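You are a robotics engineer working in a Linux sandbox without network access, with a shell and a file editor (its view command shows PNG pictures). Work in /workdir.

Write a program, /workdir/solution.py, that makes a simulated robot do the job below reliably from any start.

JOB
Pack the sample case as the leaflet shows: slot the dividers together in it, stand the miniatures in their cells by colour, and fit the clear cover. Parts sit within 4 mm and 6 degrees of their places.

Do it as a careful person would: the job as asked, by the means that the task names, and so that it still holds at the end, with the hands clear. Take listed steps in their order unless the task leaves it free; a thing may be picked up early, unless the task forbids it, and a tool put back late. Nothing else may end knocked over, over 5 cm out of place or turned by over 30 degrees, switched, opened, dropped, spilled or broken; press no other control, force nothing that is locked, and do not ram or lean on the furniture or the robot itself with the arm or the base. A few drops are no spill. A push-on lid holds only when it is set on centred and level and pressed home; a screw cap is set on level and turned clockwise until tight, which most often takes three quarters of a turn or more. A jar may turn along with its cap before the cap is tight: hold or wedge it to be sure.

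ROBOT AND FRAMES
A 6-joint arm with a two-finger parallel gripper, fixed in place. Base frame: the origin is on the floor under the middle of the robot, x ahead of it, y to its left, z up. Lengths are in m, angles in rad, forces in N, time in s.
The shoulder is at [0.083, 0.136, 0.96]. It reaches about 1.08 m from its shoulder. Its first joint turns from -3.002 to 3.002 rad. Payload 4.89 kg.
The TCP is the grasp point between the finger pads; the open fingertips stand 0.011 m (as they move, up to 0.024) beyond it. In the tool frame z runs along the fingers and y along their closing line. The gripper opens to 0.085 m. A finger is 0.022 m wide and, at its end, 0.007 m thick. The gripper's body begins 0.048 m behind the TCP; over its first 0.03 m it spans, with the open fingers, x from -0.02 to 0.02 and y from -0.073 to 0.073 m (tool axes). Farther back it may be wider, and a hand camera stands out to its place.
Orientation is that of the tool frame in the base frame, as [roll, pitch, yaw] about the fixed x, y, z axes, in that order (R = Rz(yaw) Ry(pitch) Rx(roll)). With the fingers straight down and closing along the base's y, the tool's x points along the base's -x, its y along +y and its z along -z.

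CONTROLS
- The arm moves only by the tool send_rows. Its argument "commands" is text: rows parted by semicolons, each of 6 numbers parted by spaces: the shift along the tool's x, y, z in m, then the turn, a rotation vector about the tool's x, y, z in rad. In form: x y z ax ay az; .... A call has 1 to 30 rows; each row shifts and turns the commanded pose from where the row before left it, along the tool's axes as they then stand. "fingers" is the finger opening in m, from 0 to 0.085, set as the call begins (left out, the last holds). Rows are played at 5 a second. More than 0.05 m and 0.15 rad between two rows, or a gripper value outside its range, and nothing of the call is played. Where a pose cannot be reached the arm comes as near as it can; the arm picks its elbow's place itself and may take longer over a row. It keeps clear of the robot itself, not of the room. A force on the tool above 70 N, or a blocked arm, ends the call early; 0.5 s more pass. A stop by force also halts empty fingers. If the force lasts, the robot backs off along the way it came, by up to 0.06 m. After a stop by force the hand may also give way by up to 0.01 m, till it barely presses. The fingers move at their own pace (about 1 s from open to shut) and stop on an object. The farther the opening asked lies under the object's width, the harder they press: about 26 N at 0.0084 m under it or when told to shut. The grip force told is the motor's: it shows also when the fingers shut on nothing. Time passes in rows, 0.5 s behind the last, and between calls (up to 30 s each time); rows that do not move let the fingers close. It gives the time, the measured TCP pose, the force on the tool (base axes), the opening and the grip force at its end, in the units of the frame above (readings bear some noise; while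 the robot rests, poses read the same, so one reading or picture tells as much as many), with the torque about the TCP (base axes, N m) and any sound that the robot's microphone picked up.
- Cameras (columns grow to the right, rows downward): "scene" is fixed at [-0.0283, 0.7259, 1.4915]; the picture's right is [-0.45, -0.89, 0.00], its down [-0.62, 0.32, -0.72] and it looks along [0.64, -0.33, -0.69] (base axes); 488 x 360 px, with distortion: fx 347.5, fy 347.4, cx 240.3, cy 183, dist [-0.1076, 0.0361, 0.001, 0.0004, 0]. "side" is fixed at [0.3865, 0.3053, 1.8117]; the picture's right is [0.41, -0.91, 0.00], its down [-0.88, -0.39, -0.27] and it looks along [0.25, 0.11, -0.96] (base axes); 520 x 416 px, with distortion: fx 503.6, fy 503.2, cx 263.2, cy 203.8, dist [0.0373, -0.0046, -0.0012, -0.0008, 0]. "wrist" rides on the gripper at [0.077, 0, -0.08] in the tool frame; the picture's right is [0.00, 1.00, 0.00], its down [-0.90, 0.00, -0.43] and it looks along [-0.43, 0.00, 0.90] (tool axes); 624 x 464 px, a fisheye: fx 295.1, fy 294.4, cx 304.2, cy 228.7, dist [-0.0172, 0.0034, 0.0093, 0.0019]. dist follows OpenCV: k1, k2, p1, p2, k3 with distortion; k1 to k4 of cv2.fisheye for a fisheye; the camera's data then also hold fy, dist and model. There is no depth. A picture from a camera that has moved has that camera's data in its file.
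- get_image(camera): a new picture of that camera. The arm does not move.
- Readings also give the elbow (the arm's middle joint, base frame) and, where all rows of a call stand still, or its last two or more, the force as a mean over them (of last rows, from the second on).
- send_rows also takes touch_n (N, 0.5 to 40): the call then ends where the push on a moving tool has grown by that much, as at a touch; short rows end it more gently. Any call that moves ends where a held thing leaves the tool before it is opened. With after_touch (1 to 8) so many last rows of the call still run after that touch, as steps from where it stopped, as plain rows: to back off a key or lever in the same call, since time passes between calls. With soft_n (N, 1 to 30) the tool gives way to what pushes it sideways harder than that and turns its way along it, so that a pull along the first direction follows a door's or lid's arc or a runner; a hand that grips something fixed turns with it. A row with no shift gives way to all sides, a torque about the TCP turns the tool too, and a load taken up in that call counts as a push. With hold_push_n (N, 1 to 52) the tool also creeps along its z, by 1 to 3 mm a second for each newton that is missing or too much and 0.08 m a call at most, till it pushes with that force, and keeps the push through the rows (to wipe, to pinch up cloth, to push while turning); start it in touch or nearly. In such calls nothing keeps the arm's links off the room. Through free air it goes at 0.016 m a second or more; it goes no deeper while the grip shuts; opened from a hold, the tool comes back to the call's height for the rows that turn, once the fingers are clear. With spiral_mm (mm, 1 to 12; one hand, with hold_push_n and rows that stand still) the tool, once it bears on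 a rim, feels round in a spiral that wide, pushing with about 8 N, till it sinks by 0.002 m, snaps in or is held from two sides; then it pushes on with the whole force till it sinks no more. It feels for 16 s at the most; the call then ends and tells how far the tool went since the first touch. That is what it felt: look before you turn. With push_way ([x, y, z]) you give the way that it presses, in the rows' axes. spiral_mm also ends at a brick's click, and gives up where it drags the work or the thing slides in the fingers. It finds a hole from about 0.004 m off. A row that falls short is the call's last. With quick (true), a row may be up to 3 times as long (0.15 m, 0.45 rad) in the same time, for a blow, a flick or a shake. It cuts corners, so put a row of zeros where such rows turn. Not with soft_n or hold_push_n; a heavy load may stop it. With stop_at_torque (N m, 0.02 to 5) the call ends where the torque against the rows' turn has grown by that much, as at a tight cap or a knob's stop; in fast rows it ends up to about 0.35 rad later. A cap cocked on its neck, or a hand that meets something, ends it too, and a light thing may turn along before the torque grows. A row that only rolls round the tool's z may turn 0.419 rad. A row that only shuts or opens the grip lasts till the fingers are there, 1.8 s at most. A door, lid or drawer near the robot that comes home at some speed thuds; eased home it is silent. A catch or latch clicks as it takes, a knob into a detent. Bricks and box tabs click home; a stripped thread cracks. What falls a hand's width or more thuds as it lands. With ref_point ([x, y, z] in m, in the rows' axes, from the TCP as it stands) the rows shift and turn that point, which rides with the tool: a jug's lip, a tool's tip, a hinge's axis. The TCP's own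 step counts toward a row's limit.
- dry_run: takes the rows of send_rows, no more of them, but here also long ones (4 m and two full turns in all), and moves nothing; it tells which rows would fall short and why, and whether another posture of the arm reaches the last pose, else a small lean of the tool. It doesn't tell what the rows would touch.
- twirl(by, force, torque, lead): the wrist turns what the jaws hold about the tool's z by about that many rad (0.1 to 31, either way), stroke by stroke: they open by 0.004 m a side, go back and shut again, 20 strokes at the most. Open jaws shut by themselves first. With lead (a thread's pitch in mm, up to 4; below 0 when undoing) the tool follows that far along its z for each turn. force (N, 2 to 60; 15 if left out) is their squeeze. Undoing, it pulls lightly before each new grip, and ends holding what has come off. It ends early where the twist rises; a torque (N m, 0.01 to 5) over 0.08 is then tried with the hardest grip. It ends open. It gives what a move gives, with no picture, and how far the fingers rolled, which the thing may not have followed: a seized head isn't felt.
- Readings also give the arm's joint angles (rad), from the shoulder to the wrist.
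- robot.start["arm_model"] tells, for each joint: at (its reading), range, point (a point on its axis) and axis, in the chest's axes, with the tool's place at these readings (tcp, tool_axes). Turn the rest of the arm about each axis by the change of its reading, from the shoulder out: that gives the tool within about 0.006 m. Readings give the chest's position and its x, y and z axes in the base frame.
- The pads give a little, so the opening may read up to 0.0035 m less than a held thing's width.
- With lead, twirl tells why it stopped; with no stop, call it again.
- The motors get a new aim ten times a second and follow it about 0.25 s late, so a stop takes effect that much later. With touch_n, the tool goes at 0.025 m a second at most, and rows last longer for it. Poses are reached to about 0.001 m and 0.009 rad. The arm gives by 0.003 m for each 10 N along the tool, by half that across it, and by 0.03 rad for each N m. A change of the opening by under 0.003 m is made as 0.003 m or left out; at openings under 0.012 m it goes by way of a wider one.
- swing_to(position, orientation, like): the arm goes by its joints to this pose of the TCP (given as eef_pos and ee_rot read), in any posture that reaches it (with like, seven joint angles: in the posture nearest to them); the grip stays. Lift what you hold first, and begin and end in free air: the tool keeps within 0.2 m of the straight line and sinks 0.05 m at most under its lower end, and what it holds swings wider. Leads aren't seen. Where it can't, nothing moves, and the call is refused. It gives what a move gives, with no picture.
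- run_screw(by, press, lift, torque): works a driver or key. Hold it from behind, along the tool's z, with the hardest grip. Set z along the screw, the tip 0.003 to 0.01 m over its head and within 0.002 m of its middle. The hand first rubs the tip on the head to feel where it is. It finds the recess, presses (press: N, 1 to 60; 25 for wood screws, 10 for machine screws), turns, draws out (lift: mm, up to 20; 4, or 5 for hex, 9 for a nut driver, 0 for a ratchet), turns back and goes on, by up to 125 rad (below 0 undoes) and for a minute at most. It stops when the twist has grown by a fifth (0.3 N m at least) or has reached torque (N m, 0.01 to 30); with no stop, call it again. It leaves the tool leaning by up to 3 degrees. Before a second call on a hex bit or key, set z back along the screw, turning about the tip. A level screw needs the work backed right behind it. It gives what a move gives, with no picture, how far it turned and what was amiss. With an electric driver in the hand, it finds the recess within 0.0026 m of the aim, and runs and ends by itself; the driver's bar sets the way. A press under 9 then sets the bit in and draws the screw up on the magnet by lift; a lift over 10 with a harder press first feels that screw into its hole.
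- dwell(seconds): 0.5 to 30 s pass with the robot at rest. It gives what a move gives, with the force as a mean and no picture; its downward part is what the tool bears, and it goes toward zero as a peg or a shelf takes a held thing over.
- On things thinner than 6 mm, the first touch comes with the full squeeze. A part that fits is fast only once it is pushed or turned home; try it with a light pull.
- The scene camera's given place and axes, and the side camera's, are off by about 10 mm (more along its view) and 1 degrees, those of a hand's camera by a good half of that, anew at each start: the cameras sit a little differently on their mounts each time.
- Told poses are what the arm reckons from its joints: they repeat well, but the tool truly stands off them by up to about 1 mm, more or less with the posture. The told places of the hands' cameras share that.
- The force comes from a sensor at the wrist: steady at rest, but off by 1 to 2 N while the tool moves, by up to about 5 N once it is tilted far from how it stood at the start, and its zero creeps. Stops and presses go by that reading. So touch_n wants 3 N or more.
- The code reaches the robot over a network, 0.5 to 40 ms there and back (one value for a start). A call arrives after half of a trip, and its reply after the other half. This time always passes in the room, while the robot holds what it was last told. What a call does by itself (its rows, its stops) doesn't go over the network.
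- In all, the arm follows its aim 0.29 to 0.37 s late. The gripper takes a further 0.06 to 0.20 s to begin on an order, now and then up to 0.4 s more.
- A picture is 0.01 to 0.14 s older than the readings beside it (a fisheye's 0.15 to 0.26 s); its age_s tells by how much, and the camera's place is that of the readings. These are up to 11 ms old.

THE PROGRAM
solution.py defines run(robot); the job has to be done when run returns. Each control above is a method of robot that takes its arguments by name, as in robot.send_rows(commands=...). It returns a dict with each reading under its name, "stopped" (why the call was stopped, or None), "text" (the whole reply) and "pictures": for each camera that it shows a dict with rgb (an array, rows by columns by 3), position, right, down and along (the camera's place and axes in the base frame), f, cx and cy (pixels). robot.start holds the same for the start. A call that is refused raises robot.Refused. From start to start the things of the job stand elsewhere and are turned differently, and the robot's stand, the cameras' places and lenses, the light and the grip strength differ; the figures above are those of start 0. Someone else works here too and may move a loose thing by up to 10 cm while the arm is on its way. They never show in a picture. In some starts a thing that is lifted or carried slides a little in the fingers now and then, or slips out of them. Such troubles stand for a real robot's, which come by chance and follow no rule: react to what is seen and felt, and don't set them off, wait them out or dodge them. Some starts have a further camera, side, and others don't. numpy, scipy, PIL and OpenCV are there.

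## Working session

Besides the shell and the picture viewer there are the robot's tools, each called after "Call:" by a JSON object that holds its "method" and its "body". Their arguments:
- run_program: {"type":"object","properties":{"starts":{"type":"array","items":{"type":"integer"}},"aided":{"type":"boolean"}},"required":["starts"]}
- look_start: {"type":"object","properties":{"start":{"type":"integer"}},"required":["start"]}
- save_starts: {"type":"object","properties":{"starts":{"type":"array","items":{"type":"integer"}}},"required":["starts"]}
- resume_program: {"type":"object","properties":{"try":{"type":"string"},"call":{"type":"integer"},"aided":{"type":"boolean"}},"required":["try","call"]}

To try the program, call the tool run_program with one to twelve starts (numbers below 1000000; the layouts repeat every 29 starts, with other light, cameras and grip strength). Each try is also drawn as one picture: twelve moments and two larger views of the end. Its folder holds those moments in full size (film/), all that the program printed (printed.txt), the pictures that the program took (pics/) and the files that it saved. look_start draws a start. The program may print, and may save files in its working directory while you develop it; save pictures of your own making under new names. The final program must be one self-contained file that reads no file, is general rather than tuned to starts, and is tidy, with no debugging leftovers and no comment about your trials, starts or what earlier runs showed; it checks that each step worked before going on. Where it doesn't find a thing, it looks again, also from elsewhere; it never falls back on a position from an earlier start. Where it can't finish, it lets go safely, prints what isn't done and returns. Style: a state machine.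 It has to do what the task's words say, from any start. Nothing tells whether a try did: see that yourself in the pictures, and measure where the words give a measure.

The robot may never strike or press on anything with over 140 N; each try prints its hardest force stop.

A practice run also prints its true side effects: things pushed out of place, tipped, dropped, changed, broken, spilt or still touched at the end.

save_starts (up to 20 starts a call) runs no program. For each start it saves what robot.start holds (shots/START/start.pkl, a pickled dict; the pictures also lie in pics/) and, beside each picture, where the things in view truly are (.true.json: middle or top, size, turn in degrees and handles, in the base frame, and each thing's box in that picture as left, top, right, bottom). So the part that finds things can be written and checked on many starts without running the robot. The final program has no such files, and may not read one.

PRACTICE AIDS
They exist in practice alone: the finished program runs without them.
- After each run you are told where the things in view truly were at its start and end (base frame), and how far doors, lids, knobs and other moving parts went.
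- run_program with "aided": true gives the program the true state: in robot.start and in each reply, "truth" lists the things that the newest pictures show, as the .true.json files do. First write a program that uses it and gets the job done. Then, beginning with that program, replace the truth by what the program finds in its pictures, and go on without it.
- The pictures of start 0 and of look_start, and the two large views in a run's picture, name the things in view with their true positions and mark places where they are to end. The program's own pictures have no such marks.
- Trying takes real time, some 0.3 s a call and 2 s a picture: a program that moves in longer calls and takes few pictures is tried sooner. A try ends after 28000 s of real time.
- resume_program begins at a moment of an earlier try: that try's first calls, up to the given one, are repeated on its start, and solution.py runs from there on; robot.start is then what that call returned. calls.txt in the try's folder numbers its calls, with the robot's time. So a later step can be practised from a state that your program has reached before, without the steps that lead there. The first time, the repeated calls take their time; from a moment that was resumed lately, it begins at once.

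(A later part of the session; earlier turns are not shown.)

```bash
cd /workdir/dev && ls -la && cat mk.sh && cat p1_arm.py
```

```text
total 200
drwxr-xr-x 2 agent agent  4096 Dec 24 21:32 .
drwxr-xr-x 8 agent agent  4096 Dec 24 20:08 ..
-rwxr-xr-x 1 agent agent    53 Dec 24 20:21 build.sh
-rw-r--r-- 1 agent agent   264 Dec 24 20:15 cal0.npy
-rw-r--r-- 1 agent agent  2154 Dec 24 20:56 data.py
-rw-r--r-- 1 agent agent  3059 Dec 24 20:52 devtail.py
-rw-r--r-- 1 agent agent  3837 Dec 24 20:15 fit0.py
-rw-r--r-- 1 agent agent  1960 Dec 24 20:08 geo.py
-rwxr-xr-x 1 agent agent   311 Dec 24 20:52 mk.sh
-rw-r--r-- 1 agent agent   879 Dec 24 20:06 mont.py
-rw-r--r-- 1 agent agent  1581 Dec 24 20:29 mounts.pkl
-rwxr-xr-x 1 agent agent   333 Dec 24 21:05 n.sh
-rw-r--r-- 1 agent agent  1653 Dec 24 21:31 ov.py
-rw-r--r-- 1 agent agent  6722 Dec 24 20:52 p1_arm.py
-rw-r--r-- 1 agent agent 15233 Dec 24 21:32 p2_eye.py
-rw-r--r-- 1 agent agent  8209 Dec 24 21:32 p3_find.py
-rw-r--r-- 1 agent agent  5954 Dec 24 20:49 p4_plan.py
-rw-r--r-- 1 agent agent 20002 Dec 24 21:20 p5_job.py
-rw-r--r-- 1 agent agent   351 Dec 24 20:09 sh.py
-rw-r--r-- 1 agent agent   676 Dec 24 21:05 slides.py
-rw-r--r-- 1 agent agent   802 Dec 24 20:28 t1.py
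-rw-r--r-- 1 agent agent  1062 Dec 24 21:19 t10.py
-rw-r--r-- 1 agent agent  1656 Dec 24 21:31 t11.py
-rw-r--r-- 1 agent agent   963 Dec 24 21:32 t12.py
-rw-r--r-- 1 agent agent  1201 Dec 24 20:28 t2.py
-rw-r--r-- 1 agent agent  1690 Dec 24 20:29 t3.py
-rw-r--r-- 1 agent agent   626 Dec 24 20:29 t4.py
-rw-r--r-- 1 agent agent  2351 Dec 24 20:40 t5.py
-rw-r--r-- 1 agent agent  1601 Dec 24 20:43 t6.py
-rw-r--r-- 1 agent agent   861 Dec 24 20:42 t7.py
-rw-r--r-- 1 agent agent  1349 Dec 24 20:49 t8.py
-rw-r--r-- 1 agent agent   680 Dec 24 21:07 t9.py
-rw-r--r-- 1 agent agent   933 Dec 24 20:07 tab.py
-rw-r--r-- 1 agent agent  1309 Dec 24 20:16 v1.py
-rw-r--r-- 1 agent agent   657 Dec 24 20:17 v2.py
-rw-r--r-- 1 agent agent  2272 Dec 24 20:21 x_data.py
-rw-r--r-- 1 agent agent  4374 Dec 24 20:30 x_div.py
-rw-r--r-- 1 agent agent  1587 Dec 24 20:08 xlib.py
#!/bin/sh
cd /workdir/dev; if [ "$1" = final ]; then cat p1_arm.py p2_eye.py p3_find.py p4_plan.py p5_job.py > ../solution.py; else cat p1_arm.py p2_eye.py p3_find.py p4_plan.py p5_job.py devtail.py > ../solution.py; fi; cd /workdir/tmp; python3 -c "exec(open('../solution.py').read())" && wc -l ../solution.py
import collections
import itertools
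import math
from dataclasses import dataclass

import cv2
import numpy as np
from scipy.ndimage import gaussian_filter1d, maximum_filter1d
from scipy.spatial.transform import Rotation

MM = 0.001
DEG = math.pi / 180
UP = np.array([0.0, 0.0, 1.0])


# ---------------------------------------------------------------- geometry

def unit(v):
    return v / np.linalg.norm(v, axis=-1, keepdims=True)


def wrap(angle, period=2 * math.pi):
    return (angle + period / 2) % period - period / 2


def heading(angle):
    return np.array([math.cos(angle), math.sin(angle), 0.0])


def bearing(v):
    return math.atan2(v[1], v[0])


def turn(rotvec):
    return cv2.Rodrigues(np.asarray(rotvec, float))[0]


def turn_of(matrix):
    return Rotation.from_matrix(matrix).as_rotvec()


class Pose:
    """A rigid placement: position p and axes R (as columns)."""

    def __init__(self, p=(0, 0, 0), R=None):
        self.p = np.array(p, float)
        self.R = np.eye(3) if R is None else np.array(R, float)

    @staticmethod
    def level(p, yaw):
        return Pose(p, turn(yaw * UP))

    @property
    def yaw(self):
        return bearing(self.R[:, 0])

    def __matmul__(self, other):
        return Pose(self(other.p), self.R @ other.R)

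    def __call__(self, points):
        return np.asarray(points, float) @ self.R.T + self.p

    def inverse(self):
        return Pose(-self.p @ self.R, self.R.T)

    def shifted(self, by):
        return Pose(self.p + by, self.R)

    def raised(self, by):
        return self.shifted(by * UP)

    def at_height(self, z):
        return self.raised(z - self.p[2])

    def nudged(self, twist):
        """The pose after a shift and a turn in its own axes."""
        return self @ Pose(twist[:3], turn(twist[3:]))

    def to(self, other):
        """The shift and turn in its own axes that lead to another pose."""
        step = self.inverse() @ other
        return np.r_[step.p, turn_of(step.R)]


def hand_axes(facing, lean=0.0):
    """Tool axes with the fingers down and the camera looking along `facing`; `lean` swings the tips that way."""
    ahead, left = heading(facing), heading(facing + math.pi / 2)
    return turn(-lean * left) @ np.column_stack([-ahead, left, -UP])


# ---------------------------------------------------------------- the arm

SHOULDER = np.array([0.06, 0.0, 0.96])
WRIST_OFFSET, WRIST_LINK, HAND_LENGTH = 0.133, 0.100, 0.242
STRETCH = 0.811
ROLL_LIMIT = 165 * DEG
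CAMERA_ON_HAND = np.array([0.077, 0.0, -0.080])
ROW_SHIFT, ROW_TURN, ROWS_PER_CALL = 0.045, 0.14, 30


def posture(pose):
    """Shoulder-to-wrist distance, first joint and last joint that a tool pose needs."""
    z = pose.R[:, 2]
    wrist = pose.p - HAND_LENGTH * z - SHOULDER
    swing = bearing(wrist) - math.asin(min(1.0, WRIST_OFFSET / math.hypot(*wrist[:2])))
    across = heading(swing + math.pi / 2)
    link = unit(np.cross(z, across))
    stretch = np.linalg.norm(wrist - WRIST_LINK * link - WRIST_OFFSET * across)
    roll = math.atan2(-pose.R[:, 0] @ np.cross(z, link), -pose.R[:, 0] @ link)
    return stretch, swing, roll


def reachable(*poses, spare=0.0):
    needs = [posture(pose) for pose in poses]
    return all(0.25 < stretch < STRETCH - spare and abs(roll) < ROLL_LIMIT for stretch, _, roll in needs)


def drawn_in(pose):
    """The pose moved towards the shoulder as far as the arm's length demands."""
    inward = -heading(bearing(pose.p - SHOULDER))
    for _ in range(20):
        excess = posture(pose)[0] - STRETCH - 0.002
        if excess < 0:
            break
        pose = pose.shifted(inward * (excess + 0.0005))
    return pose


def blend(start, goal):
    """A function from 0..1 to the poses of a straight move that keeps the last joint in range."""
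    ends = []
    for pose in (start, goal):
        z = pose.R[:, 2]
        axis = np.cross(-UP, z)
        tilt = axis * math.acos(np.clip(-z[2], -1, 1)) / max(np.linalg.norm(axis), 1e-9)
        facing = bearing(-turn(-tilt) @ pose.R[:, 0])
        _, swing, roll = posture(pose)
        ends.append(np.r_[pose.p, turn(-facing * UP) @ tilt, swing - roll + wrap(facing - swing + roll)])

    def between(share):
        v = ends[0] + share * (ends[1] - ends[0])
        return Pose(v[:3], turn(v[6] * UP) @ turn(v[3:6]) @ hand_axes(0.0))

    return between, abs(ends[1][6] - ends[0][6]) + np.linalg.norm(ends[1][3:6] - ends[0][3:6])


class Arm:
    """Moves the tool in base coordinates and keeps the newest readings."""

    def __init__(self, robot):
        self.robot = robot
        self.note(robot.start)
        self.aim = self.pose

    def note(self, reply):
        self.pose = Pose(reply["eef_pos"], Rotation.from_euler("xyz", reply["ee_rot"]).as_matrix())
        self.force = np.array(reply.get("mean force", reply["ft_force"]), float)
        self.width = reply["gripper_width"]
        self.stopped = reply["stopped"]

    def play(self, poses, **options):
        """Sends the poses as rows; True if the tool came to the last of them."""
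        for first in range(0, len(poses), ROWS_PER_CALL):
            batch = poses[first:first + ROWS_PER_CALL]
            rows = [before.to(after) for before, after in zip([self.aim] + batch, batch)]
            self.note(self.robot.send_rows(commands=";".join(" ".join("%.6f" % v for v in row) for row in rows),
                                           **options))
            miss = batch[-1].to(self.pose)
            gap = np.linalg.norm(miss[:3]) + 0.1 * np.linalg.norm(miss[3:])
            if self.stopped or gap > 12 * MM:
                self.aim = self.pose
                return False
            self.aim = batch[-1].nudged(miss * (1.0 if gap > 2.5 * MM else 0.3))
        return True

    def move(self, *goals, step=ROW_SHIFT, rest=0, **options):
        """Straight moves through the goals, with `rest` still rows at the end."""
        poses, start = [], self.aim
        for goal in goals:
            between, angle = blend(start, goal)
            count = math.ceil(max(np.linalg.norm(goal.p - start.p) / step, angle / ROW_TURN, 1e-6))
            for count in range(count, 4 * count):
                leg = [drawn_in(between((i + 1) / count)) for i in range(count)]
                if all(np.linalg.norm(a.p - b.p) < 0.049 for a, b in zip([start] + leg, leg)):
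                    break
            poses += leg
            start = leg[-1]
        return self.play(poses + [start] * rest, **options)

    def feel(self, goal, newtons=5.0, step=5 * MM):
        """A slow move that ends at a touch; True if it touched."""
        return not self.move(goal, step=step, touch_n=newtons)

    def fingers(self, opening):
        self.play([self.aim], fingers=opening)
```

```bash
cd /workdir/dev && cat p2_eye.py
```

```text
# ---------------------------------------------------------------- pictures

def ramp(value, low, high):
    return np.clip((value - low) / (high - low), 0, 1)


def box(x, y, z):
    """Corners of a box; a number stands for a span about zero. All in mm."""
    spans = [(-s / 2, s / 2) if np.isscalar(s) else s for s in (x, y, z)]
    return np.array(list(itertools.product(*spans)), float) * MM


def lathe(*profile):
    """Points of a round solid from (radius, height) pairs in mm."""
    angles = np.linspace(0, 2 * math.pi, 48, endpoint=False)
    return np.vstack([np.c_[r * np.cos(angles), r * np.sin(angles), np.full(48, z)] for r, z in profile]) * MM


def fingertip(opening):
    """How far the fingertips stand beyond the TCP."""
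    return float(np.interp(opening, [0.0, 0.02, 0.04, 0.06, 0.085], [0.024, 0.0237, 0.022, 0.0185, 0.011]))


def camera_on_hand():
    along = unit(np.array([-0.43, 0.0, 0.903]))
    right = np.array([0.0, 1.0, 0.0])
    return Pose(CAMERA_ON_HAND, np.column_stack([right, np.cross(along, right), along]))


class View:
    """A picture of the hand camera, with colours relative to the grey of the table."""

    def __init__(self, picture, hand, opening, mount=None):
        self.hand = hand
        self.pose = hand @ (mount or camera_on_hand())
        self.focal = np.array([picture["f"], picture["fy"]], float)
        self.centre = np.array([picture["cx"], picture["cy"]], float)
        self.bend = np.array(picture["dist"], float)
        rgb = picture["rgb"].astype(np.float32)
        self.clear = self.unhidden(rgb.shape[:2], opening, 2.0 if mount else 9.0)
        seen = rgb[self.clear > 0]
        pale = seen[np.ptp(seen, axis=1) < 0.25 * seen.max(axis=1)]
        pale = pale if len(pale) > 500 else seen
        level = pale.sum(axis=1)
        self.rgb = rgb / np.median(pale[level > 0.6 * np.percentile(level, 90)], axis=0)
        self.maps = {}

    def unhidden(self, size, opening, margin):
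        """1 where the picture shows the room, 0 on the gripper and outside the lens."""
        rows, columns = np.indices(size)
        clear = np.hypot(columns - self.centre[0], rows - self.centre[1]) < 1.04 * self.focal[0]
        clear = clear.astype(np.uint8)
        half, tip = opening / 2 / MM, fingertip(opening) / MM + margin
        pieces = [box((-20, 20 + margin), (y, y + 20), (-75, -26 + margin)) for y in range(-90, 90, 20)]
        for side in (-1, 1):
            pieces.append(box(22 + 2 * margin, (half - margin, half + 8 + margin), (-30, tip)) * [1, side, 1])
            pieces.append(box(27 + 2 * margin, (half - margin, half + 20 + margin), (-60, tip - 36)) * [1, side, 1])
        for piece in pieces:
            cv2.fillConvexPoly(clear, cv2.convexHull(self.pixels(self.hand(piece)).astype(np.int32)), 0)
        return cv2.erode(clear, np.ones((5, 5), np.uint8), borderValue=0).astype(np.float32)

    def pixels(self, points, pose=None):
        pose = pose or self.pose
        c = (np.asarray(points) - pose.p) @ pose.R
        radius = np.hypot(c[..., 0], c[..., 1]) + 1e-12
        angle = np.minimum(np.arctan2(radius, c[..., 2]), 1.5)
        bent = angle * np.polyval(np.r_[self.bend[::-1], 1.0], angle * angle)
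        return c[..., :2] * (bent / radius)[..., None] * self.focal + self.centre

    def map(self, name):
        if name not in self.maps:
            if name in CONTRASTS:
                self.maps[name] = self.rgb @ np.array(CONTRASTS[name], np.float32)
            else:
                r, g, b = cv2.split(cv2.GaussianBlur(self.rgb, (0, 0), 0.8) + 0.03)
                self.maps[name] = LIKENESS[name](r, g, b).astype(np.float32)
        return self.maps[name]

    @staticmethod
    def read(image, pixels):
        grid = pixels.astype(np.float32).reshape(-1, pixels.shape[-2], 2)
        values = cv2.remap(image, grid, None, cv2.INTER_LINEAR)
        return values.reshape(pixels.shape[:-1] + image.shape[2:])

    def at(self, name, points):
        """A map's values at points of the room, and whether the picture shows them."""
        pixels = self.pixels(points)
        return self.read(self.map(name), pixels), self.read(self.clear, pixels)


# Linear mixes of red, green and blue in which a part stands out brighter than what is around it.
CONTRASTS = {
    "brown": (2.7, -2.85, -0.85),
    "yellow": (0.4, 0.6, -1.0),
    "wood": (1.2, 0.4, -1.1),
    "pale": (1 / 3, 1 / 3, 1 / 3),
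    "reddish": (1.0, -0.7, -0.3),
    "bluish": (-0.5, -0.5, 1.0),
    "greenish": (-0.7, 1.0, -0.3),
}

# How much a colour looks like a material, from 0 to 1.
LIKENESS = {
    "case": lambda r, g, b: (ramp(r / g, 1.04, 1.16) * ramp(g, 0.72, 0.52) * ramp(r / g, 2.6, 2.1)
                             * ramp(g / b, 1.55, 1.3)),
    "gold": lambda r, g, b: ramp(b / g, 0.66, 0.46) * ramp(g / r, 0.55, 0.66) * ramp(g / r, 1.15, 1.05),
    "brass": lambda r, g, b: ramp(b / g, 0.90, 0.65) * ramp(g / r, 0.60, 0.72) * ramp(g / r, 1.12, 1.02),
    "tan": lambda r, g, b: (ramp(b / g, 0.92, 0.82) * ramp(b / g, 0.35, 0.48) * ramp(g / r, 0.55, 0.65)
                            * ramp(g / r, 1.05, 0.99)),
    "cream": lambda r, g, b: (ramp(b / g, 0.94, 0.88) * ramp(b / g, 0.62, 0.72) * ramp(g / r, 0.86, 0.92)
                              * ramp(g, 0.3, 0.5)),
    "red": lambda r, g, b: ramp(r / g, 1.6, 2.4) * ramp(r, 0.3, 0.5) * ramp(b / g, 0.7, 0.9),
    "blue": lambda r, g, b: ramp(b / np.maximum(r, g), 1.2, 1.7),
    "green": lambda r, g, b: ramp(g / r, 1.25, 1.8) * ramp(g / b, 1.05, 1.3),
    "white": lambda r, g, b: (ramp(np.minimum(np.minimum(r, g), b) / np.maximum(np.maximum(r, g), b), 0.68, 0.8)
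                              * ramp(g, 0.45, 0.7)),
}


# ---------------------------------------------------------------- fitting outlines

def silhouette(view, points):
    """The corners of a convex solid that lie on its outline, in order around it."""
    towards = unit(points.mean(axis=0) - view.pose.p)
    across = unit(np.cross(towards, view.pose.R[:, 0]))
    local = (points - view.pose.p) @ np.column_stack([across, np.cross(towards, across), towards])
    flat = local[:, :2] / np.maximum(local[:, 2:], 1e-3)
    return points[cv2.convexHull(flat.astype(np.float32), returnPoints=False)[:, 0]]


def covered(view, rim, points, margin):
    """Whether points are seen inside an outline, or outside it by less than an angle."""
    rays = unit(rim - view.pose.p)
    walls = np.cross(rays, np.roll(rays, -1, axis=0))
    walls = unit(walls[np.linalg.norm(walls, axis=1) > 1e-9])
    walls *= np.sign(walls @ rays.mean(axis=0))[:, None]
    return (unit(points - view.pose.p) @ walls.T).min(axis=1) > -margin


def outline(view, pose, pieces, hiders=(), spacing=4.0):
    """Spots on the visible outline of a part: own coordinates, pixels and outward normals."""
    rims = [silhouette(view, pose(piece)) for piece in pieces]
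    points, normals = [], []
    for rim in rims:
        loop = np.vstack([rim, rim[:1]])
        sides = np.diff(loop, axis=0)
        lengths = np.linalg.norm(np.diff(view.pixels(loop), axis=0), axis=1) + 1e-6
        starts = np.r_[0, np.cumsum(lengths)]
        count = max(8, int(starts[-1] / spacing))
        where = (np.arange(count) + 0.5) * starts[-1] / count
        index = np.searchsorted(starts, where) - 1
        spots = loop[index] + sides[index] * ((where - starts[index]) / lengths[index])[:, None]
        outward = unit(np.cross(sides[index], spots - view.pose.p))
        outward *= np.sign(((spots - rim.mean(axis=0)) * outward).sum(axis=1))[:, None]
        keep = np.ones(count, bool)
        for other in rims:
            if other is not rim:
                keep &= ~covered(view, other, spots, 0.0)
        for other in hiders:
            keep &= ~covered(view, silhouette(view, other), spots, 0.012)
        along = unit(view.pixels(spots + 1e-4 * unit(sides[index])) - view.pixels(spots))
        normal = along[:, ::-1] * [1, -1]
        normal *= np.sign(((view.pixels(spots + 1e-4 * outward) - view.pixels(spots)) * normal).sum(axis=1))[:, None]
        points.append(spots[keep])
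        normals.append(normal[keep])
    points, normals = np.vstack(points), np.vstack(normals)
    pixels = view.pixels(points)
    shown = view.read(view.clear, pixels) > 0.99 if len(points) else np.zeros(0, bool)
    return pose.inverse()(points[shown]), pixels[shown], normals[shown]


def find_edges(view, contrast, pixels, normals, reach, least):
    """How far out along each normal the contrast drops most, and whether it drops enough."""
    steps = np.arange(-reach - 3, reach + 3.01, 0.5)
    lines = pixels[:, None] + steps[:, None] * normals[:, None]
    aside = normals[:, None, ::-1] * [1, -1]
    profile = np.mean([view.read(view.map(contrast), lines + k * aside) for k in (-1.2, 0, 1.2)], axis=0)
    drop = -2 * gaussian_filter1d(profile, 1.6, axis=1, order=1)[:, 5:-5]
    steps = steps[5:-5]
    peaks = (drop[:, 1:-1] >= drop[:, :-2]) & (drop[:, 1:-1] > drop[:, 2:])
    merit = np.where(peaks, drop[:, 1:-1] * (1 - 0.5 * (steps[1:-1] / reach) ** 2), 0)
    best = merit.argmax(axis=1) + 1
    before, peak, after = (drop[np.arange(len(best)), best + k] for k in (-1, 0, 1))
    offset = steps[best] + 0.25 * (before - after) / np.minimum(before - 2 * peak + after, -1e-6)
    return offset, (merit.max(axis=1) > 0) & (peak > least)


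@dataclass
class Look:
    """Convex pieces of a part whose joint outline shows in one contrast."""
    pieces: list
    contrast: str
    least: float = 0.04


@dataclass
class Fit:
    pose: Pose
    support: float
    spots: int
    spread: np.ndarray
    mount: Pose = None


ON_TABLE = (1, 1, 0, 0, 0, 1)
SLIDING = (1, 1, 0, 0, 0, 0)


def fit(views, pose, looks, freedom, reaches=(10, 6, 3, 2), hiders=(), mount=None):
    """Lays a part's outline onto the edges in the views.

    `freedom` is how far (m, rad) each of the part's six coordinates may be expected to be off.
    Where a `mount` is given, the camera's seat on the hand is fitted as well.
    """
    give = np.r_[freedom, [0.01] * 3 + [0.02] * 3 if mount else []]
    active = np.flatnonzero(give)
    first_pose, first_mount, state = pose, mount, np.zeros(len(give))

    def placed(values):
        return first_pose.nudged(values[:6]), mount and first_mount.nudged(values[6:])

    def misses(values, marks):
        part, seat = placed(values)
        return np.concatenate([((view.pixels(part(own), seat and view.hand @ seat) - target) * normal).sum(axis=1)
                               for view, own, target, normal in marks])

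    result = Fit(pose, 0.0, 0, np.full(6, np.inf), mount)
    for reach in reaches:
        marks, total = [], 0
        for view, look in itertools.product(views, looks):
            if mount:
                view.pose = view.hand @ result.mount
            own, pixels, normals = outline(view, result.pose, look.pieces, hiders)
            total += len(own)
            if len(own):
                offset, found = find_edges(view, look.contrast, pixels, normals, reach, look.least)
                marks.append((view, own[found], (pixels + offset[:, None] * normals)[found], normals[found]))
        if sum(len(mark[1]) for mark in marks) < 8:
            return Fit(result.pose, 0.0, total, np.full(6, np.inf), result.mount)
        miss = misses(state, marks)
        slopes = np.column_stack([(misses(state + 1e-5 * np.eye(len(give))[k], marks) - miss) / 1e-5 for k in active])
        prior = np.diag(1 / give[active] ** 2)
        change = np.zeros(len(active))
        for scale in np.geomspace(reach / 2, max(reach / 8, 0.35), 6):
            weight = 1 / (1 + ((miss + slopes @ change) / scale) ** 2) ** 2
            normal_matrix = slopes.T @ (slopes * weight[:, None]) + prior
            change = -np.linalg.solve(normal_matrix, slopes.T @ (weight * miss) + prior @ state[active])
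        state[active] += change
        spread = np.zeros(len(give))
        spread[active] = np.sqrt(np.diag(np.linalg.inv(normal_matrix)))
        part, seat = placed(state)
        result = Fit(part, np.sum(np.abs(miss + slopes @ change) < 1.0) / total, total, spread[:6], seat)
    return result


# ---------------------------------------------------------------- searching the table

def lay(views, name, points):
    """The mean of a map over the views that show each of the points, steeper looks counting more."""
    total = weights = 0
    for view in views:
        values, shown = view.at(name, points)
        weight = shown * unit(view.pose.p - points)[..., 2] ** 6
        total, weights = total + values * weight, weights + weight
    return (total / (weights + 1e-3)).astype(np.float32)


def shown(views, points):
    """1 at the points that one of the views shows."""
    return np.max([view.read(view.clear, view.pixels(points)) for view in views], axis=0)


class Plan:
    """A square grid on the table, onto which pictures are laid at any height."""

    def __init__(self, centre, radius, pitch, margin=0.14):
        self.pitch, self.z = pitch, centre[2]
        count = round((radius + margin) / pitch)
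        ticks = np.arange(-count, count + 1) * pitch
        self.x, self.y = np.meshgrid(centre[0] + ticks, centre[1] + ticks)
        self.inside = np.hypot(self.x - centre[0], self.y - centre[1]) <= radius

    def lay(self, views, name, height):
        return lay(views, name, np.dstack([self.x, self.y, np.full_like(self.x, self.z + height)]))

    def stencil(self, yaw, zones):
        """A kernel that sums the weighted means over rectangular frames (weight, outer size, inner size)."""
        half = math.ceil(max(math.hypot(*outer) for _, outer, _ in zones) * MM / 2 / self.pitch)
        x, y = np.meshgrid(*[np.arange(-half, half + 1) * self.pitch] * 2)
        along = np.abs(x * math.cos(yaw) + y * math.sin(yaw))
        across = np.abs(y * math.cos(yaw) - x * math.sin(yaw))

        def within(size):
            return (ramp(size[0] * MM / 2 - along, -self.pitch / 2, self.pitch / 2)
                    * ramp(size[1] * MM / 2 - across, -self.pitch / 2, self.pitch / 2))

        kernel = 0
        for weight, outer, inner in zones:
            area = within(outer) - (within(inner) if inner else 0)
            kernel = kernel + weight * area / area.sum()
        return kernel.astype(np.float32)

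    def peaks(self, score, apart, least, most):
        """Grid indices of the highest scores that lie some way apart."""
        score, found = np.where(self.inside, score, -1), []
        while len(found) < most and score.max() > least:
            index = np.unravel_index(score.argmax(), score.shape)
            found.append(index)
            score[np.hypot(self.x - self.x[index], self.y - self.y[index]) < apart] = -1
        return found

    def search(self, image, zones, least, most=3, step=5 * DEG):
        """The best level poses for a rectangular pattern."""
        yaws = np.arange(0, math.pi, step)
        scores = np.array([cv2.filter2D(image, -1, self.stencil(yaw, zones), borderType=cv2.BORDER_CONSTANT)
                           for yaw in yaws])
        return [Pose.level([self.x[i], self.y[i], self.z], yaws[scores[:, i[0], i[1]].argmax()])
                for i in self.peaks(scores.max(axis=0), 0.06, least, most)]
```

```bash
cd /workdir/dev && cat p3_find.py
```

```text
# ---------------------------------------------------------------- the parts

CELL = 44 * MM
RACK_FLOOR, FLOOR, LEDGE, LIP = 6 * MM, 8 * MM, 43.7 * MM, 54 * MM
DIVIDER_HEIGHT, CAP_TOP, COVER_TOP, KNOB_TOP = 44 * MM, 98 * MM, 72 * MM, 96 * MM
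COLOURS = ("red", "blue", "green", "white")
DIVIDERS = {"long": 179 * MM, "short": 127 * MM}

CASE_BODY = [box(194.7, 150.8, (0, 43.7)), box(182, 138, (30, 54))]
CAP = lathe((9, 80), (9, 98))
CAP_FACE = lathe((9, 97))
BOTTLE = lathe((15, 0), (18, 66), (17.6, 72), (14.5, 77), (9, 80))
KNOB = box(41.5, 14, (71, 96))


def cover_bars():
    def at(middle):
        return middle - 1.55, middle + 1.55

    bars = [box(at(x), at(y), (2, 71)) for x in (-96.1, 96.1) for y in (-74, 74)]
    for z, side in itertools.product((2, 71), (-1, 1)):
        bars += [box(195.3, at(74 * side), at(z)), box(at(96.1 * side), 151.1, at(z))]
    return bars


# How each kind of part shows in a picture. A part's origin is the middle of its underside.
LOOKS = {
    "case": [Look(CASE_BODY, "brown", 0.05)],
    "long": [Look([box(span, 3, (43.99, 44)) for span in ((-89.5, -48), (-40, -4), (4, 40), (48, 89.5))],
                  "wood", 0.02)],
    "short": [Look([box(127, 3, (43.99, 44))], "wood", 0.02)],
    "cover": [Look(cover_bars() + [KNOB], "yellow", 0.02)],
    **{colour: [Look([CAP_FACE], "yellow", 0.03)] for colour in COLOURS},
}

# The convex pieces that each kind of part fills.
SOLIDS = {
    "case": [box(195, 151, (0, 8))] + [box(195, (64 * side, 75.5 * side), (0, 54)) for side in (-1, 1)]
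    + [box((86.5 * side, 97.5 * side), 151, (0, 54)) for side in (-1, 1)],
    "cover": [box(195, 151, (0, 72)), KNOB],
    **{kind: [box(length / MM, 3, (0, 44))] for kind, length in DIVIDERS.items()},
    **{colour: [BOTTLE, CAP] for colour in COLOURS},
}


@dataclass(eq=False)
class Part:
    kind: str
    pose: Pose

    def solids(self):
        return [self.pose(piece) for piece in SOLIDS[self.kind]]

    def apart(self, point):
        return math.hypot(*(self.pose.p - point)[:2])


def steepest(views, point, count):
    """The views that show a point from the most nearly overhead."""
    def merit(view):
        around = point + 0.04 * np.array([heading(k * math.pi / 3) for k in range(6)])
        return view.read(view.clear, view.pixels(around)).mean() * unit(view.pose.p - point)[2]

    return sorted(views, key=merit, reverse=True)[:count]


def guess_cases(views, centre, radius):
    """Likely poses of the case: dark brown frames with none of that brown around them."""
    plan = Plan(centre, radius, 4 * MM)
    zones = [(1, (192, 148), (170, 126)), (-1, (250, 206), (224, 180))]
    return plan.search(plan.lay(views, "case", LEDGE), zones, 0.25)


def find_case(views, centre, radius, hiders=()):
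    for guess in guess_cases(views, centre, radius):
        found = fit(steepest(views, guess.p, 2), guess, LOOKS["case"], ON_TABLE, (14, 8, 4, 3, 2), hiders)
        if found.support > 0.55:
            return Part("case", found.pose)
    return None


def find_cover(views, centre, radius):
    """The cover, told by the gold frame around its top."""
    plan = Plan(centre, radius, 2.5 * MM)
    zones = [(1, (196, 152), (188, 144)), (-0.5, (180, 136), (160, 116)), (-0.5, (224, 180), (204, 160))]
    for guess in plan.search(plan.lay(views, "brass", COVER_TOP - MM), zones, 0.12, step=3 * DEG):
        found = fit(steepest(views, guess.p, 2), guess, LOOKS["cover"], ON_TABLE, (6, 4, 3, 2))
        if found.support > 0.35:
            return Part("cover", found.pose)
    return None


def guess_racks(views, centre, radius, case):
    """Likely poses of the rack: squares of tan or cream wood."""
    plan = Plan(centre, radius, 5 * MM)
    wood = np.maximum(plan.lay(views, "tan", 0.02), plan.lay(views, "cream", 0.02))
    wood[np.hypot(plan.x - case.p[0], plan.y - case.p[1]) < 0.1] = 0
    return plan.search(wood, [(1, (160, 160), None), (-1.5, (240, 240), (205, 205))], 0.25)


def strips(views, foot, along, across):
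    """How much each spot of a grid (mm) above `foot` looks like a divider's top edge; 0 where it is hidden."""
    x, y = np.meshgrid(along * MM, across * MM)
    grids = [foot(np.dstack([x, y + aside, 0 * x + DIVIDER_HEIGHT])) for aside in (0, 3.5 * MM, -3.5 * MM)]
    middle, left, right = (lay(views, "wood", grid) for grid in grids)
    seen = np.min([shown(views, grid) for grid in grids], axis=0) > 0.99
    return (ramp(middle - np.maximum(left, right), 0.01, 0.07) - 0.4) * seen


def find_slots(views, rack):
    """The five slots of the rack, told by the comb that the dividers in them make."""
    across, best, slots = np.arange(-100, 101), 0.2, []
    for yaw in rack.yaw + np.add.outer([0, 90], np.arange(-12, 13)).ravel() * DEG:
        foot = Pose.level(rack.p + RACK_FLOOR * UP, yaw)
        lines = maximum_filter1d(strips(views, foot, np.arange(-48, 49, 4), across).mean(axis=1), 3)
        comb = np.mean([lines[k:k + 81] for k in range(0, 121, 30)], axis=0)
        if comb.max() > best:
            best, first = comb.max(), across[comb.argmax()]
            slots = [foot @ Pose([0, (first + 30 * k) * MM, 0]) for k in range(5)]
    return slots


def find_divider(views, slot):
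    """The divider that stands in or near a slot; a long one is cream and has notches in its top edge."""
    along, across, spans = np.arange(-150, 151), np.arange(-5, 5.1, 0.5), np.abs(np.arange(-100, 101))
    middle = slot(np.stack(np.meshgrid(along[110:190] * MM, across * MM, DIVIDER_HEIGHT), axis=-1)[:, :, 0])
    cream = lay(views, "cream", middle).sum(axis=1) / (shown(views, middle).sum(axis=1) + 5)
    kind = "long" if cream.max() > 0.4 else "short"
    pattern = spans < 64 if kind == "short" else (spans < 90) & (spans > 3) & (np.abs(spans - 44) > 3)
    best, guess = 20, None
    for twist in np.arange(-2, 2.1, 0.5) * DEG:
        foot = slot @ Pose.level((0, 0, 0), twist)
        match = cv2.matchTemplate(strips(views, foot, along, across), np.float32(pattern[None]), cv2.TM_CCORR)
        row, column = np.unravel_index(match.argmax(), match.shape)
        if match.max() > best:
            best, guess = match.max(), foot @ Pose([along[column + 100] * MM, across[row] * MM, 0])
    if guess is None:
        return None
    found = fit(views, guess, LOOKS[kind], (0.01, 0.01, 0, 0, 0, 0.05), (5, 3, 2))
    return Part(kind, found.pose) if found.support > 0.4 else None


def find_held_divider(view, part):
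    """The pose of a divider between the fingers, which may sit well off its middle."""
    look = Look(SOLIDS[part.kind], "wood", 0.03)

    def merit(pose):
        _, pixels, normals = outline(view, pose, look.pieces, spacing=1.5)
        offset, found = find_edges(view, look.contrast, pixels, normals, 3, look.least)
        return (found * ramp(np.abs(offset), 3.0, 1.0) - 0.5).sum()

    pose = fit([view], part.pose, [look], (0, 0.002, 0, 0.01, 0, 0.02), (8, 4, 2)).pose
    pose = max((pose @ Pose([along * MM, 0, 0]) for along in range(-18, 19)), key=merit)
    return fit([view], pose, [look], (0.002, 0.001, 0, 0, 0, 0.02), (4, 3, 2)).pose


def colour_at(views, foot):
    """The colour of a miniature that stands at a place, read off its shoulder."""
    ring = foot + lathe((15, 76), (17, 72))[None]
    shares = {colour: lay(views, colour, ring).mean() for colour in COLOURS}
    best = max(COLOURS[:3], key=shares.get)
    return best if shares[best] > 0.2 else "white" if shares["white"] > 0.35 else None


def find_miniatures(views, centre, radius):
    """The miniatures that stand at the level of `centre`, told by their gold caps."""
    plan = Plan(centre, radius, 2 * MM, 0.03)
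    gold = plan.lay(views, "gold", CAP_TOP - 4 * MM)
    score = cv2.filter2D(gold, -1, plan.stencil(0, [(1, (14, 14), None), (-1.5, (44, 44), (32, 32))]))
    parts = []
    for index in plan.peaks(score, 0.03, 0.3, 24):
        guess = Pose([plan.x[index], plan.y[index], centre[2]])
        near = steepest(views, guess.p + CAP_TOP * UP, 2)
        found = fit(near, guess, LOOKS["red"], SLIDING, (6, 4, 3, 2))
        colour = colour_at(near, found.pose.p)
        if colour and found.support > 0.35:
            parts.append(Part(colour, found.pose))
    return parts
```

```bash
cd /workdir/dev && cat p4_plan.py
```

```text
# ---------------------------------------------------------------- choosing grasps

def hand_points(opening):
    """Points that fill the two finger pads, and points that fill the rest of the hand."""
    def filled(*spans):
        corners = box(*spans)
        ticks = [np.linspace(low, high, 2 + int((high - low) / (7 * MM)))
                 for low, high in zip(corners.min(axis=0), corners.max(axis=0))]
        return np.stack(np.meshgrid(*ticks), axis=-1).reshape(-1, 3)

    def paired(points):
        return np.vstack([points, points * [1, -1, 1]])

    half, tip = opening / 2 / MM, fingertip(opening) / MM
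    links = [filled(27, (half, half + 16), (tip - 46, tip - 38)), filled(27, (half, half + 31), (-48, tip - 45)),
             filled(27, (half, 47), (-48, -36))]
    body = [filled(40, 146, (-80, -48)), filled(80, 80, (-190, -75)), filled((-68, -30), 50, (-120, -75)),
            filled((55, 102), 40, (-115, -70)), filled(120, 120, (-200, -190))]
    return paired(filled(22, (half, half + 8), (tip - 38, tip))), np.vstack([paired(np.vstack(links))] + body)


class Roofs:
    """How high the known things stand over each place of the table."""
    PITCH, SIZE = 2 * MM, 1.3

    def __init__(self, parts, table):
        self.heights = np.full((round(2 * self.SIZE / self.PITCH),) * 2, table, np.float32)
        for solid in sorted((solid for part in parts for solid in part.solids()), key=lambda s: s[:, 2].max()):
            cv2.fillConvexPoly(self.heights, cv2.convexHull(self.cells(solid)), float(solid[:, 2].max()))
        self.heights = cv2.dilate(self.heights, np.ones((3, 3), np.uint8))

    def cells(self, points):
        return np.clip(np.round((points[:, :2] + self.SIZE) / self.PITCH), 0, len(self.heights) - 1).astype(np.int32)

    def headroom(self, points):
        cells = self.cells(points)
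        return float((points[:, 2] - self.heights[cells[:, 1], cells[:, 0]]).min())


@dataclass
class Grasp:
    hand: Pose
    hold: Pose


# How thick each kind of part is where it is held, and how far the fingers open around it.
THICKNESS = {"long": 3 * MM, "short": 3 * MM, "cover": 14 * MM, **{colour: 18 * MM for colour in COLOURS}}
OPENING = {"long": 16 * MM, "short": 16 * MM, "cover": 34 * MM, **{colour: 31 * MM for colour in COLOURS}}


def pinch(point, facing, lean, depth):
    """The hand with its axis through a point and its closed fingertips `depth` beyond it."""
    axes = hand_axes(facing, lean)
    return Pose(point + (depth - fingertip(0.01)) * axes[:, 2], axes)


def grasps(part):
    """Ways to take a part, each with what speaks against it."""
    outward = bearing(part.pose.p - SHOULDER)
    if part.kind in DIVIDERS:
        offsets = (0, 22, -22, 60, -60) if part.kind == "long" else (0, 44, -44)
        for flip, lean, offset, depth, sway in itertools.product(
                (0, math.pi), (0, 10, -10, -20, -28, -35, -42), offsets, (24, 13), (0, 3, -3, 5.5, -5.5)):
            swayed = part.pose @ Pose(R=turn([sway * DEG, 0, 0]))
            grip = pinch(np.array([offset, 0, 44 - depth / 2]) * MM, flip, lean * DEG, depth / 2 * MM)
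            cost = (abs(lean) / 10 + abs(offset) / 20 + (depth < 20) * 1.5 + abs(sway) / 2
                    + 0.1 * abs(wrap(part.pose.yaw + flip - outward)))
            yield cost, Grasp(swayed @ grip, grip.inverse())
    elif part.kind == "cover":
        for flip, lean in itertools.product((0, math.pi), (0, -15, -30)):
            grip = pinch(88 * MM * UP, flip, lean * DEG, (13 + lean / 6) * MM)
            yield abs(lean) + abs(wrap(part.pose.yaw + flip - outward)), Grasp(part.pose @ grip, grip.inverse())
    else:
        for swing, lean in itertools.product(range(-165, 180, 15), (0, 10, 20, -20, -28, -35, -42, -48, -54)):
            slope = abs(lean) * DEG
            height = 91 + 4 * math.sin(slope)
            depth = (height - 81.5 - 11 * math.sin(slope)) / math.cos(slope)
            grip = pinch(height * MM * UP, 0.0, lean * DEG, depth * MM)
            yield (abs(lean) / 5 + abs(swing) / 90,
                   Grasp(Pose.level(part.pose.p, outward + swing * DEG) @ grip, grip.inverse()))


def turned_alike(kind, pose):
    """All the poses in which a part of this kind looks the same."""
    return [pose @ Pose.level((0, 0, 0), yaw * DEG) for yaw in range(0, 360, 15 if kind in COLOURS else 180)]


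def shortfall(hand, points, roofs, lift):
    """By how much a hand pose lacks reach or room; 0 if it is fine."""
    lack = 0.0
    for pose in (hand, hand.raised(lift)):
        stretch, _, roll = posture(pose)
        lack += 3 * max(0.0, stretch - STRETCH, 0.25 - stretch) + 0.2 * max(0.0, abs(roll) - ROLL_LIMIT)
    return lack if lack > 0.02 else lack + max(0.0, MM - roofs.headroom(hand(points)))


def best_seat(kind, place, hold, roofs):
    """Of the poses that fill a place, the handiest for a part held this way, and its shortfall."""
    points = np.vstack(hand_points(OPENING[kind]))

    def handiness(seat):
        stretch, _, roll = posture(seat @ hold.inverse())
        return stretch + 0.03 * abs(roll)

    best = None
    for seat in sorted(turned_alike(kind, place), key=handiness):
        lack = shortfall(seat @ hold.inverse(), points, roofs, 0.06)
        if best is None or lack < best[1]:
            best = seat, lack
        if lack == 0:
            break
    return best


def best_grasp(part, place, roofs):
    """The plainest grasp that has reach and room both where the part is and where it goes, and its shortfall."""
    points, best = np.vstack(hand_points(OPENING[part.kind])), None
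    for _, grasp in sorted(grasps(part), key=lambda option: option[0]):
        lack = shortfall(grasp.hand, points, roofs, 0.04)
        if best is None or lack < best[1]:
            lack += best_seat(part.kind, place, grasp.hold, roofs)[1]
            if best is None or lack < best[1]:
                best = grasp, lack
        if best[1] == 0:
            break
    return best
```

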